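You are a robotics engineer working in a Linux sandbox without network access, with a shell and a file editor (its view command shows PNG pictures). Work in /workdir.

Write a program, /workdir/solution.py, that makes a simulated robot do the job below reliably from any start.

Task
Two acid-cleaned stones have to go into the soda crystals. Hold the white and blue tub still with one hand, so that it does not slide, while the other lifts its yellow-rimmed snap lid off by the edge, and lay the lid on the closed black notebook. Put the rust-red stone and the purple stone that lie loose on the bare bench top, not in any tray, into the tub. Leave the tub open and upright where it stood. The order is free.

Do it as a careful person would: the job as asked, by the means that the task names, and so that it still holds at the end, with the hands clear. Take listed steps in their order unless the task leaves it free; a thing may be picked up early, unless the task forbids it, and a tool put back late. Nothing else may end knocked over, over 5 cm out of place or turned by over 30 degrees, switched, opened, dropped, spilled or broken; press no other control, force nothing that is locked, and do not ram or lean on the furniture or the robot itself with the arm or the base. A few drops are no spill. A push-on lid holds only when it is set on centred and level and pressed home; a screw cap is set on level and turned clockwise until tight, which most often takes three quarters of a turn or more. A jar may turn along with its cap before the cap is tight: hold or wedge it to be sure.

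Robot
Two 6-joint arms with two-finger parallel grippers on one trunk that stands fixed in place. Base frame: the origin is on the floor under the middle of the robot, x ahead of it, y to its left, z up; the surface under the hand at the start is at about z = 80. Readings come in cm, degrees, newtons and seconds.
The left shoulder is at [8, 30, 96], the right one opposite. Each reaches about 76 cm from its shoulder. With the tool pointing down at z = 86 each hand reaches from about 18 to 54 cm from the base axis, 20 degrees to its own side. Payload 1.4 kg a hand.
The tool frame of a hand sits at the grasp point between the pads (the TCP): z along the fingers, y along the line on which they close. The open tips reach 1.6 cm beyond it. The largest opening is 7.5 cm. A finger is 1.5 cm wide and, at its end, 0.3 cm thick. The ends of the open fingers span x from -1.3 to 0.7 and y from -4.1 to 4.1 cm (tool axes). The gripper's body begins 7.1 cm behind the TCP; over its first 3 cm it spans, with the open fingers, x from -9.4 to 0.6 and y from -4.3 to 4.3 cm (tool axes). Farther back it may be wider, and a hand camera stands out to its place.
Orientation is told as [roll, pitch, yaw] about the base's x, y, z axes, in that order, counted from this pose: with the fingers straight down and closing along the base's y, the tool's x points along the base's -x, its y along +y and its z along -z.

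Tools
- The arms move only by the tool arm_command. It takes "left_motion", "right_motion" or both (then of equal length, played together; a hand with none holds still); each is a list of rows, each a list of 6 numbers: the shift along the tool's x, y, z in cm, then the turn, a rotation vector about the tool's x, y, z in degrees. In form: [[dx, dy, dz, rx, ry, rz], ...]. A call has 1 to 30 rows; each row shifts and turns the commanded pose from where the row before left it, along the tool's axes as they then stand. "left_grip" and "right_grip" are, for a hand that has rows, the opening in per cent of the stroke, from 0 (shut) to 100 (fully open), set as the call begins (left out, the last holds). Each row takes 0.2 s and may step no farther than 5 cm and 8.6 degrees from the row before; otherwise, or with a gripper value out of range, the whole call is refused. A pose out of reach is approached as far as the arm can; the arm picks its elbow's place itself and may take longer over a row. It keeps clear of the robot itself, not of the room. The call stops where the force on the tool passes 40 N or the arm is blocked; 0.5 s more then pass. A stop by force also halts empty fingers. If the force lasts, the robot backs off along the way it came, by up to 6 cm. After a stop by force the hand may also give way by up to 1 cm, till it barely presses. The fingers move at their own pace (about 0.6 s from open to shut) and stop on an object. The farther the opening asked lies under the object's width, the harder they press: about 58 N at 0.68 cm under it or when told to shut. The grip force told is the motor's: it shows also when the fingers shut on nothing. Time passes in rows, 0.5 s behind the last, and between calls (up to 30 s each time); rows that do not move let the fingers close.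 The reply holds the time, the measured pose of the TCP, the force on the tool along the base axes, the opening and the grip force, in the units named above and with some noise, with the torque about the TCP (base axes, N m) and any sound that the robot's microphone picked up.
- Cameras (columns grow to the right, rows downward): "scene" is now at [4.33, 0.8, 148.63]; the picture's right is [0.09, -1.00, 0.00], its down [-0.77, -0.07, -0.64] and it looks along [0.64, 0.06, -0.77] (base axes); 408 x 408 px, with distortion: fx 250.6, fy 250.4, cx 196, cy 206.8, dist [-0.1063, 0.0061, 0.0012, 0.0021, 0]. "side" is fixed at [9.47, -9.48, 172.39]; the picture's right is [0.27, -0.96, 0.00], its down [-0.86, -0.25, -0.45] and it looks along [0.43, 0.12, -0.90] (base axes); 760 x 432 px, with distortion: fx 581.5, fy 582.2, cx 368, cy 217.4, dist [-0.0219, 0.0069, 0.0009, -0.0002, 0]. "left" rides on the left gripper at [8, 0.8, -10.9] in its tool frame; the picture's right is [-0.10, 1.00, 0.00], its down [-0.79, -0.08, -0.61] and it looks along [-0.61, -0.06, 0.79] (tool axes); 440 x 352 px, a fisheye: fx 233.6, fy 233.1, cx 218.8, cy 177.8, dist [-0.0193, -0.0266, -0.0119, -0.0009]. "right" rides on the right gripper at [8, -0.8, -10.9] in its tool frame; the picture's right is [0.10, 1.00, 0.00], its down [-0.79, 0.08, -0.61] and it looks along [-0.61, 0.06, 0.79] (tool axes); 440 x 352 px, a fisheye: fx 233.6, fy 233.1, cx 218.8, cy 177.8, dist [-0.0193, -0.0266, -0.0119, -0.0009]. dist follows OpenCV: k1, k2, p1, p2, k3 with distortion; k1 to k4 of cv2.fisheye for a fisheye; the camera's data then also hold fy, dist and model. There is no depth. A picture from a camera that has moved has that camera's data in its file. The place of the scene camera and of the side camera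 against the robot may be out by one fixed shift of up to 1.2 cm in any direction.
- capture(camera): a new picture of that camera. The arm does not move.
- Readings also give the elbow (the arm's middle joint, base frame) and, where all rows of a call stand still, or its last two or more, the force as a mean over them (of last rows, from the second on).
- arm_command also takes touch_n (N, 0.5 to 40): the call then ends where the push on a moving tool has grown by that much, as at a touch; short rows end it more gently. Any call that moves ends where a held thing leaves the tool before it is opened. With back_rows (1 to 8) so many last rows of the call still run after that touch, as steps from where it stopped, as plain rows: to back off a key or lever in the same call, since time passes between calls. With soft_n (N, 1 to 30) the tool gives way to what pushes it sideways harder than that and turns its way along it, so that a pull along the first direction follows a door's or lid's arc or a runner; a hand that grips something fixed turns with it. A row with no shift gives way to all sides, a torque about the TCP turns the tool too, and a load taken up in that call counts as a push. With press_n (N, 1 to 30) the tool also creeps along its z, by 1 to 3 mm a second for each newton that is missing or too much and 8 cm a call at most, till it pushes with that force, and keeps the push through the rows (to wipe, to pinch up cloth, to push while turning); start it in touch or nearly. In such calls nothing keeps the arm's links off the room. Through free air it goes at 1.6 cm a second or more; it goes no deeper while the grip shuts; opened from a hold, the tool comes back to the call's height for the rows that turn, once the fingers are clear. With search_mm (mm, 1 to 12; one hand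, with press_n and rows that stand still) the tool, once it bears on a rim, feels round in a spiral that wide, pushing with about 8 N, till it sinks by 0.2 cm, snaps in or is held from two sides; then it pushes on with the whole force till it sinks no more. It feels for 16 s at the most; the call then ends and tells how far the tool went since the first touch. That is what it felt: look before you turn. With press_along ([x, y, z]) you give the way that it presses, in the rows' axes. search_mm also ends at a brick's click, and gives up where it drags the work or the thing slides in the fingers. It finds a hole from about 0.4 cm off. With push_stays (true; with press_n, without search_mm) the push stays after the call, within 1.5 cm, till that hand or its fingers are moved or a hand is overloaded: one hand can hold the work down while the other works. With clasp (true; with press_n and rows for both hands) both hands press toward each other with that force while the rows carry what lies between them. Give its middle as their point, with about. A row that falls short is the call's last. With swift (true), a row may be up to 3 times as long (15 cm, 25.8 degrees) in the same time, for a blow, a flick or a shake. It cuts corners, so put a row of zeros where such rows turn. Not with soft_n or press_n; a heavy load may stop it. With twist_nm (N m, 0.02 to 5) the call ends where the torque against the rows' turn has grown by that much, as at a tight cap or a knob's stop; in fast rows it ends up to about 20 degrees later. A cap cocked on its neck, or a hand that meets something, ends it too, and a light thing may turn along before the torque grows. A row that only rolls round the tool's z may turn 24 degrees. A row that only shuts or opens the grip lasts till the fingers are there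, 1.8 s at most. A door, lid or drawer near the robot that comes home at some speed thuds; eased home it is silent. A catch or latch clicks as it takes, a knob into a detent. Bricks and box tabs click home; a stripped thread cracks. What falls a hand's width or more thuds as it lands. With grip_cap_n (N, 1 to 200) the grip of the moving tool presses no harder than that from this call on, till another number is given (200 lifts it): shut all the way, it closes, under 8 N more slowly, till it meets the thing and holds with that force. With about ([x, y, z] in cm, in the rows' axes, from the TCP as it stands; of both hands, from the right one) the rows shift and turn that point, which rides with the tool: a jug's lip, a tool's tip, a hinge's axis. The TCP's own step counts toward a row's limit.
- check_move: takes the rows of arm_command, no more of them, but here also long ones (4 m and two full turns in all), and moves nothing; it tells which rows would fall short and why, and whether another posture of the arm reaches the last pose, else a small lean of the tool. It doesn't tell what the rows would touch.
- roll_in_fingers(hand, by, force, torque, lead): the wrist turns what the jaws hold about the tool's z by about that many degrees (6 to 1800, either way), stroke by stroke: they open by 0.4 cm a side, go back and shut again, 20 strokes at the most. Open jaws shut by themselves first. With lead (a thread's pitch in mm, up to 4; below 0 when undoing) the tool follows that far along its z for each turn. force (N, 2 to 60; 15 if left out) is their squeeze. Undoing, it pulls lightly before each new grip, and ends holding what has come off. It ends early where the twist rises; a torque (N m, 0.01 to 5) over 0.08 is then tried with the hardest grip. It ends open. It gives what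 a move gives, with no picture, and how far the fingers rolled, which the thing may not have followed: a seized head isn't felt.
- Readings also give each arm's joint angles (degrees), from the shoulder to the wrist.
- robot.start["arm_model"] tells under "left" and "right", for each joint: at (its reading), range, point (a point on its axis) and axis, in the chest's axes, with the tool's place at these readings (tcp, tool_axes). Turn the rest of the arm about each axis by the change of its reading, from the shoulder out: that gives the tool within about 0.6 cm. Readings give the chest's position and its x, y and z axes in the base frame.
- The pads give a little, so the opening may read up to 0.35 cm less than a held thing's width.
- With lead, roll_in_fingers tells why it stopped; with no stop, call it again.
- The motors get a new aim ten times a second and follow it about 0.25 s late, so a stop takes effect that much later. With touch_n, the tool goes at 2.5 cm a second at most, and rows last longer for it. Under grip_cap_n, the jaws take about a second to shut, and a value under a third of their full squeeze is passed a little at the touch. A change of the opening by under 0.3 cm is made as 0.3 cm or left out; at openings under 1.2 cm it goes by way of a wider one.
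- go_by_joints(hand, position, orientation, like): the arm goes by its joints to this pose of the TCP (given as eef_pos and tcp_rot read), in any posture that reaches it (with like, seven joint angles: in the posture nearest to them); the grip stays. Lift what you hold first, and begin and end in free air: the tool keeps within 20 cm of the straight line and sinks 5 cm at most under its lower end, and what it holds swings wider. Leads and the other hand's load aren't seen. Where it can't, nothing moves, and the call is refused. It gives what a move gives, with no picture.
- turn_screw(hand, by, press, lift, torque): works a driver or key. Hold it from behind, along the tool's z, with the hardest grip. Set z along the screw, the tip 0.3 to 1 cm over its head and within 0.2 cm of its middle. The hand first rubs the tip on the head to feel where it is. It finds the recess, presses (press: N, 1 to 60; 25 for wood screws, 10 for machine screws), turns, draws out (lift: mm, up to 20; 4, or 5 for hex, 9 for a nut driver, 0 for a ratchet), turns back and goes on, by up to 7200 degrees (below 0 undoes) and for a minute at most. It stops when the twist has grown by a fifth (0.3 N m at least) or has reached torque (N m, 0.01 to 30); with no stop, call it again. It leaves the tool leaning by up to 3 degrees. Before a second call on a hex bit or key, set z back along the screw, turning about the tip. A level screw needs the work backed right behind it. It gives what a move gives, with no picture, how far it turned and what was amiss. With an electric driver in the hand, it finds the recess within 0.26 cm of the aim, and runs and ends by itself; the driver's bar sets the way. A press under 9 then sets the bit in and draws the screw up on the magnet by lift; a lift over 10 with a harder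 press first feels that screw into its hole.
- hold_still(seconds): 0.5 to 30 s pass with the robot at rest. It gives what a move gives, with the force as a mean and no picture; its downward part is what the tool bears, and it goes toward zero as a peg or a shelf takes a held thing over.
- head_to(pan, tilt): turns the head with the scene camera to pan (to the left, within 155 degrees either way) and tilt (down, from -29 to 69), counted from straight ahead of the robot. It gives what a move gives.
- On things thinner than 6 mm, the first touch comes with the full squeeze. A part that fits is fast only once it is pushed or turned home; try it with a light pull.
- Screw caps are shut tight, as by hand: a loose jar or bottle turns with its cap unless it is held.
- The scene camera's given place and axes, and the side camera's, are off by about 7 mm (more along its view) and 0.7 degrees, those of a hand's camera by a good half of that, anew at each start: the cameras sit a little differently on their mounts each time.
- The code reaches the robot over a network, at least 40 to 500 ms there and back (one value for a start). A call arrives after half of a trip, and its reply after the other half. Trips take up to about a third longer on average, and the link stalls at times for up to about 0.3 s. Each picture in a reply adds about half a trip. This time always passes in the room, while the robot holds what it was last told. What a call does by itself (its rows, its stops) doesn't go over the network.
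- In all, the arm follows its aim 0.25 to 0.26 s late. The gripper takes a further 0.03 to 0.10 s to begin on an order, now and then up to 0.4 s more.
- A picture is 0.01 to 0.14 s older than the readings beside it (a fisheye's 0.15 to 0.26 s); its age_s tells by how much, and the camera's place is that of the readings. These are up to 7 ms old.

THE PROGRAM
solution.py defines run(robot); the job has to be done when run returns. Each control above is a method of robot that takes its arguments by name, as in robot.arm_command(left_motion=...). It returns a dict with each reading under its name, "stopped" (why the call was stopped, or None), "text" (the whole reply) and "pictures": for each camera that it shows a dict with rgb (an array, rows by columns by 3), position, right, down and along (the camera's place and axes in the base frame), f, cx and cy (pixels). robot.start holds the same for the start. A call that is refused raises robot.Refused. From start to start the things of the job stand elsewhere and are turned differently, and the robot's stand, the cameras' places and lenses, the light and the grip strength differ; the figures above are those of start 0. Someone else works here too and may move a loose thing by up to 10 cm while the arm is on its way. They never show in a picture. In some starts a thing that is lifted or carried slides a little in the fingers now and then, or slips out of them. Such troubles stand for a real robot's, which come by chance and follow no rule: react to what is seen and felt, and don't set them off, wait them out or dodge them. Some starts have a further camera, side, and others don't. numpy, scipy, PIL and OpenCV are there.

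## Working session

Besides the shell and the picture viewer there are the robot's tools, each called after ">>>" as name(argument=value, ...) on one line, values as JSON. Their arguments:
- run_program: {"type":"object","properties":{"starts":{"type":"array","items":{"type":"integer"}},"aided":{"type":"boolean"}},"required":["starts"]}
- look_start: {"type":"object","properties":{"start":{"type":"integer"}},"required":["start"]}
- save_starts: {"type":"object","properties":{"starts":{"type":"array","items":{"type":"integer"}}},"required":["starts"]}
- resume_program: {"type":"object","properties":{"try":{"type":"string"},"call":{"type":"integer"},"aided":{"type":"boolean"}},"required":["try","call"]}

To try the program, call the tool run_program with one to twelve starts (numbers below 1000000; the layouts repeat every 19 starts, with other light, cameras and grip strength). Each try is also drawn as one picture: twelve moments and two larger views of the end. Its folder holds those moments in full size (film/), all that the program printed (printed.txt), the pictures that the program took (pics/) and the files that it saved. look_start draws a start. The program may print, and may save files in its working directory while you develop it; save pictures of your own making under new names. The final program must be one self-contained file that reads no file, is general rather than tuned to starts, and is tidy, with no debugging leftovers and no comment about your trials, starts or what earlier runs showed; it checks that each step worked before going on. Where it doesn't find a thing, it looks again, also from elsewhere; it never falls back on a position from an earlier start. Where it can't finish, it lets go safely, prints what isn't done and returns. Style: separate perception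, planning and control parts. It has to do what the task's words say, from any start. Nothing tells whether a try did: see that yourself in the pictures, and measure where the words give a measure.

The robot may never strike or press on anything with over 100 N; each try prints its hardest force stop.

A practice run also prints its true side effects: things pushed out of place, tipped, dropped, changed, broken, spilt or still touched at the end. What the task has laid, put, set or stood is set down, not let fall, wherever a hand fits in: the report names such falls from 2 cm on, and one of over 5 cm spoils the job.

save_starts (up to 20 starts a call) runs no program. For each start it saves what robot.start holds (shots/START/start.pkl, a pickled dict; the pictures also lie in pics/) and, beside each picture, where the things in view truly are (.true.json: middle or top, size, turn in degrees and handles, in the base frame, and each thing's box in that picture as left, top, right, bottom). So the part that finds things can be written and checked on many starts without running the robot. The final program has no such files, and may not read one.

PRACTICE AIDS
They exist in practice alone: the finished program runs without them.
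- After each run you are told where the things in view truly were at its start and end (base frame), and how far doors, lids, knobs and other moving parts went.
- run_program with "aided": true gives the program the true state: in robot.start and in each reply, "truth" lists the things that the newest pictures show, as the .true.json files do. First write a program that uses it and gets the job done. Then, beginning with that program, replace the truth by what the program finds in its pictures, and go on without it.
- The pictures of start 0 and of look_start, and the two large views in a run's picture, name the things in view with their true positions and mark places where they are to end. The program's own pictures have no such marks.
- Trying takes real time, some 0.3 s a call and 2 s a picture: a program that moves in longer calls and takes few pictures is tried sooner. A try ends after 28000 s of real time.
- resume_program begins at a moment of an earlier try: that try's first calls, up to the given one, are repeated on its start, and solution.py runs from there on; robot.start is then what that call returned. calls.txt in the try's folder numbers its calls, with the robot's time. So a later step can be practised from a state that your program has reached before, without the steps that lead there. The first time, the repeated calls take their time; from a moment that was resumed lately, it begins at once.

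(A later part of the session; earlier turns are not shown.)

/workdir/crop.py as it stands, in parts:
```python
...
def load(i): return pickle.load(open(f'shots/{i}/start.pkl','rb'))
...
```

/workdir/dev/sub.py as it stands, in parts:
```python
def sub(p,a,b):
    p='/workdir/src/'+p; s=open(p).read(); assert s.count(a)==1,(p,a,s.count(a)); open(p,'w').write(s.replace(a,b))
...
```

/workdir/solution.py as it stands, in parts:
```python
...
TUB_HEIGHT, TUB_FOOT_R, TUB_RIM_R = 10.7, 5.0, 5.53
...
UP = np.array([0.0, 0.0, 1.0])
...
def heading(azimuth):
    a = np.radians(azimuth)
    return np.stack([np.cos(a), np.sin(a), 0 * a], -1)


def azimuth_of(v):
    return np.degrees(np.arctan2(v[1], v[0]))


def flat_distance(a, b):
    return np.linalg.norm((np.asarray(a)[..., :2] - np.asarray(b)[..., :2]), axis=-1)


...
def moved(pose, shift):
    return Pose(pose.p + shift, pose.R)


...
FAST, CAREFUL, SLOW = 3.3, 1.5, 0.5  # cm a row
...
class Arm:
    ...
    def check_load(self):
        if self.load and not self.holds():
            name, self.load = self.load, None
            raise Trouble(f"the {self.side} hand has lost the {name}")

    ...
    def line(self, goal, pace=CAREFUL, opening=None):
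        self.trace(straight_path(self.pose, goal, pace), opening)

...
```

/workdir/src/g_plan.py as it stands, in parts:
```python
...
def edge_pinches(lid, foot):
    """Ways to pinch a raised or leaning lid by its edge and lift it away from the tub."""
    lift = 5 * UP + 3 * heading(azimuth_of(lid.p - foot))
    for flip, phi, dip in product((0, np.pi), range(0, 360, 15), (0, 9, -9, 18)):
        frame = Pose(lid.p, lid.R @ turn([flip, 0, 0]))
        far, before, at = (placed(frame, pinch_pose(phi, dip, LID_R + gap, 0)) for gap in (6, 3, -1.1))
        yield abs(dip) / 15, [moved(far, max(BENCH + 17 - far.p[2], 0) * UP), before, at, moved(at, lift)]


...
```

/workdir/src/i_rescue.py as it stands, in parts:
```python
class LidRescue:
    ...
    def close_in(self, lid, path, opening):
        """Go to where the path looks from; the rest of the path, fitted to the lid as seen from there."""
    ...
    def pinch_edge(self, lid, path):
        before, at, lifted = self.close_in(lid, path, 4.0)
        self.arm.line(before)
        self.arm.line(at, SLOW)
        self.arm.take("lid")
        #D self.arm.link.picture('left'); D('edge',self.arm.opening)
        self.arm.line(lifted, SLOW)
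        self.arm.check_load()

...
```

```bash
cd /workdir && ls runs/052*/ | head -60 && cat runs/052*/dbg.txt | cut -c1-220 | head -50
```

```text
calls.txt
cap000.pkl
cap001.pkl
cap002.pkl
cap003.pkl
cap004.pkl
cap005.pkl
cap006.pkl
cap007.pkl
cap008.pkl
cap009.pkl
cap010.pkl
cap011.pkl
cap012.pkl
dbg.txt
film
film.png
pics
printed.txt
solution.py
[1] camera error left [-0.2 -0.39 0.49] | T[44.5 16.0 85.4]/0 L[43.0 19.8 90.8]/10 J[51.2 4.4 81.4]/0 F[54.9 -4.7 81.4]/0 N[47.0 40.0 80.6]/0
[2] camera error right [-0.56 0.19 0.43] 
[3] scene 0.78 foot [44.06 14.9 ] nb [46.25 38.25] lid [42.5 18.75 91.08] rust [50.3 3.16] 1.00 purp [54.22 -5.67] 1.00 rust [ 79.44 -33.95] 0.82 
[4] scene 0.78 foot [44.51 16. ] nb [46.5 39.25] lid [43. 19.75 91.08] rust [50.78 4.26] 1.00 purp [54.63 -4.57] 1.00 rust [ 79.87 -32.85] 0.80 
[6] loose lid [43.23 19.93 89.74] [ 0.03 -0.13 -0.99] False tub [44.47 16.25 78.76] 0.67 
[6] pinch_edge [40.29 25.46 89.42] az-59/dip11 [39.33 28.3 94.42] 
[6] SWING SAGS [106.98 90.99 92.21] 
[7] close [44.21 18.86 90.18] [ 0.02 -0.14 -0.99] error [ 0.98 -1.07 0.4 ] 
[8] edge 0.87 | T[44.4 15.9 85.4]/0 L[43.0 19.7 91.5]/6
[9] notebook 0.85 -45 [47.42 39.31 79.41] [0.62 0.35] 0.84 | T[44.7 16.6 85.4]/0 L[44.7 40.6 91.7]/31
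[10] notebook 0.59 -45 [47.5 39.18 79.39] [1.81 0.53] 0.84 | L[45.6 40.7 87.0]/31
[11] low | L[45.7 40.5 82.5]/7
[12] scene 0.74 foot [44.64 16.6 ] nb [46.5 39.25] lid [45.25 40.5 82.15] rust [50.71 4.24] 1.00 purp [54.66 -4.57] 1.00 rust [ 79.92 -32.9 ] 0.80 | L[45.5 40.6 81.8]/0
```

```bash
cd /workdir && cat runs/052*/calls.txt | cut -c1-160 | tail -45; python3 - <<'E'
import pickle,glob
for f in sorted(glob.glob('/workdir/runs/052*/cap*.pkl')):
    d=pickle.load(open(f,'rb'))
    print(f[-10:],d['cam'],[(t['name'][:6],t['centre'],t.get('turn'),t.get('tilt')) for t in d['truth'] or [] if t['name'] in('soda crystals tub','lid')], d['r']['left_eef_pos'], d['r']['left_tcp_rot'])
E
```

```text
76 94.2 s capture
77 94.3 s capture
78 97.8 s arm_command
79 98.6 s arm_command
80 98.7 s capture
81 99.5 s arm_command
82 100.3 s arm_command
83 100.4 s capture
84 101.6 s head_to
85 101.7 s capture
86 103.6 s head_to
87 103.7 s capture
88 106.8 s arm_command
89 107.6 s arm_command
90 107.7 s capture
91 109.6 s arm_command
92 110.4 s arm_command
93 110.5 s capture
94 114.0 s arm_command
95 118.4 s arm_command
96 120.2 s arm_command
97 121.0 s arm_command
98 121.1 s capture
99 122.3 s arm_command
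100 124.8 s arm_command
101 126.8 s arm_command
102 126.8 s capture
103 129.5 s arm_command
104 132.9 s arm_command
105 134.4 s arm_command
106 135.2 s arm_command
107 135.3 s capture
108 137.2 s arm_command
109 138.0 s arm_command
110 138.1 s capture
111 140.7 s arm_command
112 142.5 s arm_command
113 144.7 s arm_command
114 144.8 s capture
115 146.8 s arm_command
116 148.0 s arm_command
117 149.4 s arm_command
118 153.5 s arm_command
119 154.6 s head_to
120 154.7 s capture
cap000.pkl scene [('soda c', [44.5, 16.0, 85.4], None, 0), ('lid', [43.0, 19.8, 90.8], None, 10)] [47.09, 35.81, 113.67] [-74.8, -0.4, 97.8]
cap001.pkl left [('soda c', [44.5, 16.0, 85.4], None, 0), ('lid', [43.0, 19.8, 90.8], None, 10)] [46.93, 36.03, 113.78] [-1.5, -74.7, 9.8]
cap002.pkl right [('soda c', [44.5, 16.0, 85.4], None, 0), ('lid', [43.0, 19.8, 90.8], None, 10)] [46.93, 36.03, 113.78] [-1.5, -74.7, 9.8]
cap003.pkl scene [('soda c', [44.5, 16.0, 85.4], None, 0), ('lid', [43.0, 19.8, 90.8], None, 10)] [46.93, 36.03, 113.78] [-1.5, -74.7, 9.8]
cap004.pkl scene [('soda c', [44.5, 16.0, 85.4], None, 0), ('lid', [43.0, 19.8, 90.8], None, 10)] [46.93, 36.03, 113.78] [-1.5, -74.7, 9.8]
cap005.pkl left [('soda c', [44.5, 16.0, 85.4], None, 0), ('lid', [43.0, 19.8, 90.8], None, 10)] [35.09, 19.25, 98.34] [0.4, -34.9, 4.3]
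cap006.pkl left [('soda c', [44.5, 16.0, 85.4], None, 0), ('lid', [43.0, 19.8, 90.8], None, 10)] [36.23, 23.7, 98.65] [-0.1, -35.9, -26.3]
cap007.pkl left [('soda c', [44.5, 16.0, 85.4], None, 0), ('lid', [43.0, 19.8, 90.8], None, 10)] [38.51, 29.18, 88.91] [-79.1, 1.7, 31.7]
cap008.pkl left [('soda c', [44.4, 15.9, 85.4], None, 0), ('lid', [43.0, 19.7, 91.5], None, 6)] [41.18, 24.28, 91.46] [-82.2, 0.6, 29.4]
cap009.pkl left [('soda c', [44.7, 16.6, 85.4], None, 0), ('lid', [44.7, 40.6, 91.7], None, 31)] [42.26, 43.72, 94.39] [-60.1, -0.7, 45.1]
cap010.pkl left [('soda c', [44.7, 16.6, 85.4], None, 0), ('lid', [45.6, 40.7, 87.0], None, 31)] [43.2, 43.75, 89.67] [-59.6, 0.3, 45.0]
cap011.pkl left [('soda c', [44.7, 16.6, 85.4], None, 0), ('lid', [45.7, 40.5, 82.5], None, 7)] [43.32, 43.57, 83.17] [-59.2, 1.5, 44.9]
cap012.pkl scene [('soda c', [44.7, 16.6, 85.4], None, 0), ('lid', [45.5, 40.6, 81.8], None, 0)] [46.8, 35.94, 114.27] [2.4, -75.9, 5.5]
```

View /workdir/runs/052_start209/film.png

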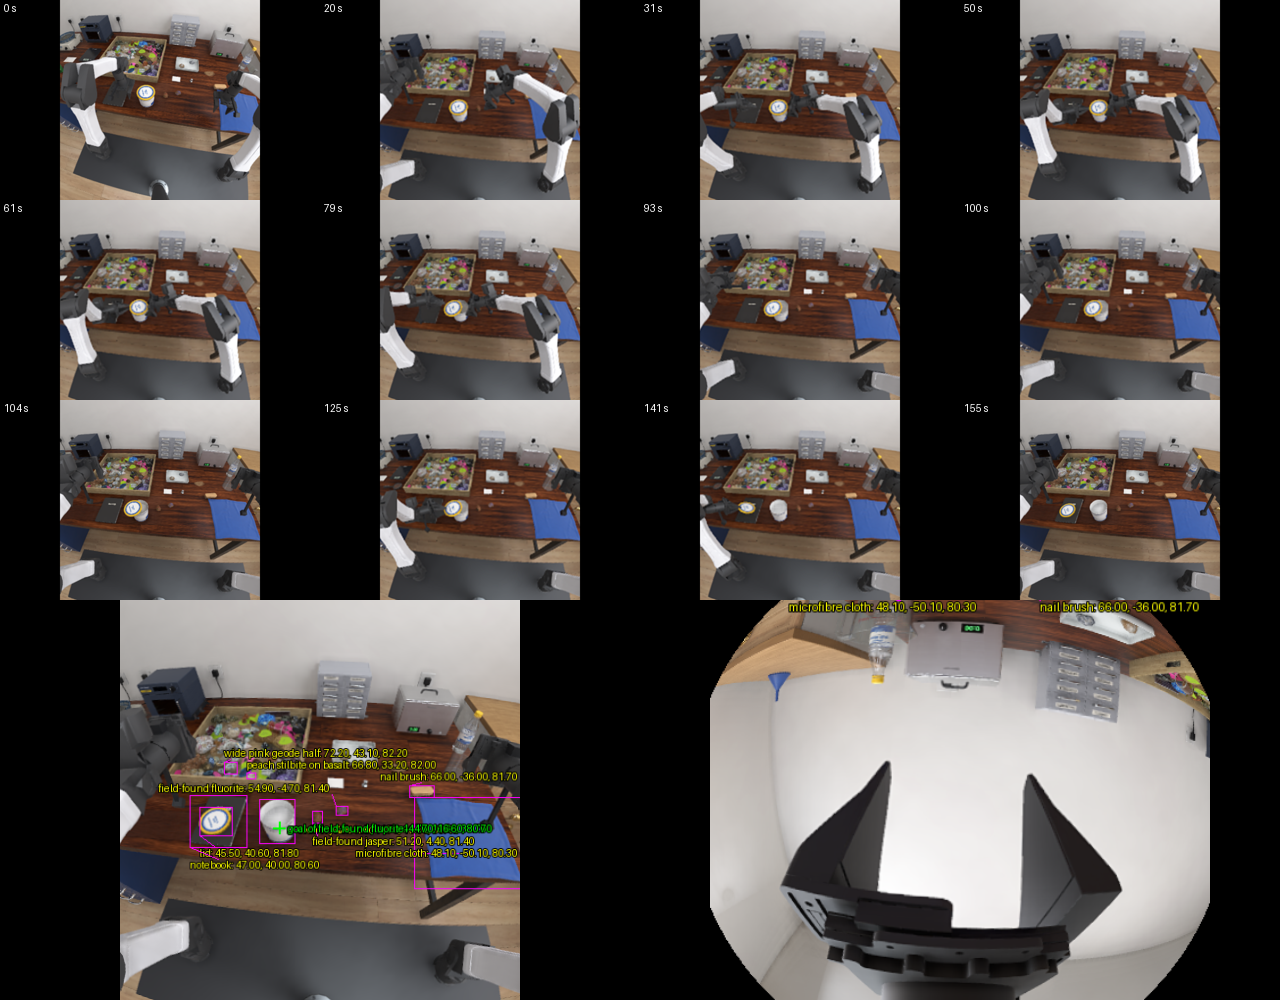

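```bash
cd /workdir && cp -r src src_ctx10 && python3 - <<'E'
exec(open('/workdir/dev/sub.py').read())
sub('g_plan.py','''    """Ways to pinch a raised or leaning lid by its edge and lift it away from the tub."""
    lift = 5 * UP + 3 * heading(azimuth_of(lid.p - foot))
''','''    """Ways to pinch a raised or leaning lid by its edge and lift it away from the tub; off the rim it goes straight up."""
    away = 3 * heading(azimuth_of(lid.p - foot))
    lifts = (4.5 * UP + away * (flat_distance(lid.p, foot) > TUB_RIM_R), 6 * UP + away)
''')
sub('g_plan.py','''before, at, moved(at, lift)]''','''before, at] + [moved(at, lift) for lift in lifts]''')
sub('i_rescue.py','''before, at, lifted = self.close_in(lid, path, 4.0)''','''before, at, *lifted = self.close_in(lid, path, 4.0)''')
sub('i_rescue.py','''        self.arm.line(lifted, SLOW)
        self.arm.check_load()''','''        for pose in lifted:
            self.arm.line(pose, SLOW)
        self.arm.check_load()''')
E
dev/build.sh && grep -c "def run" solution.py && cat dev/sum.sh
```

```text
1
#!/bin/bash
# sum.sh run : troubles and notable events per start
for d in /workdir/runs/$1_start*; do s=${d##*start}; echo -n "$s(L$((s%19))): pries $(grep -c '\] pried' $d/dbg.txt)/$(grep -c '\] force' $d/dbg.txt) picks $(grep -c '\] pick ' $d/dbg.txt) opened $(grep '\] opened' $d/dbg.txt | awk '{printf "%s ",$3}')"; grep -E "TROUBLE|STOP|CAME|SAGS|heard" $d/dbg.txt | grep -v pried | sed -E 's/\|.*//; s/TROUBLE the/!!/; s/ +/ /g' | cut -c1-80 | uniq | head -${N:-6} | tr '\n' ';'; echo; done
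```

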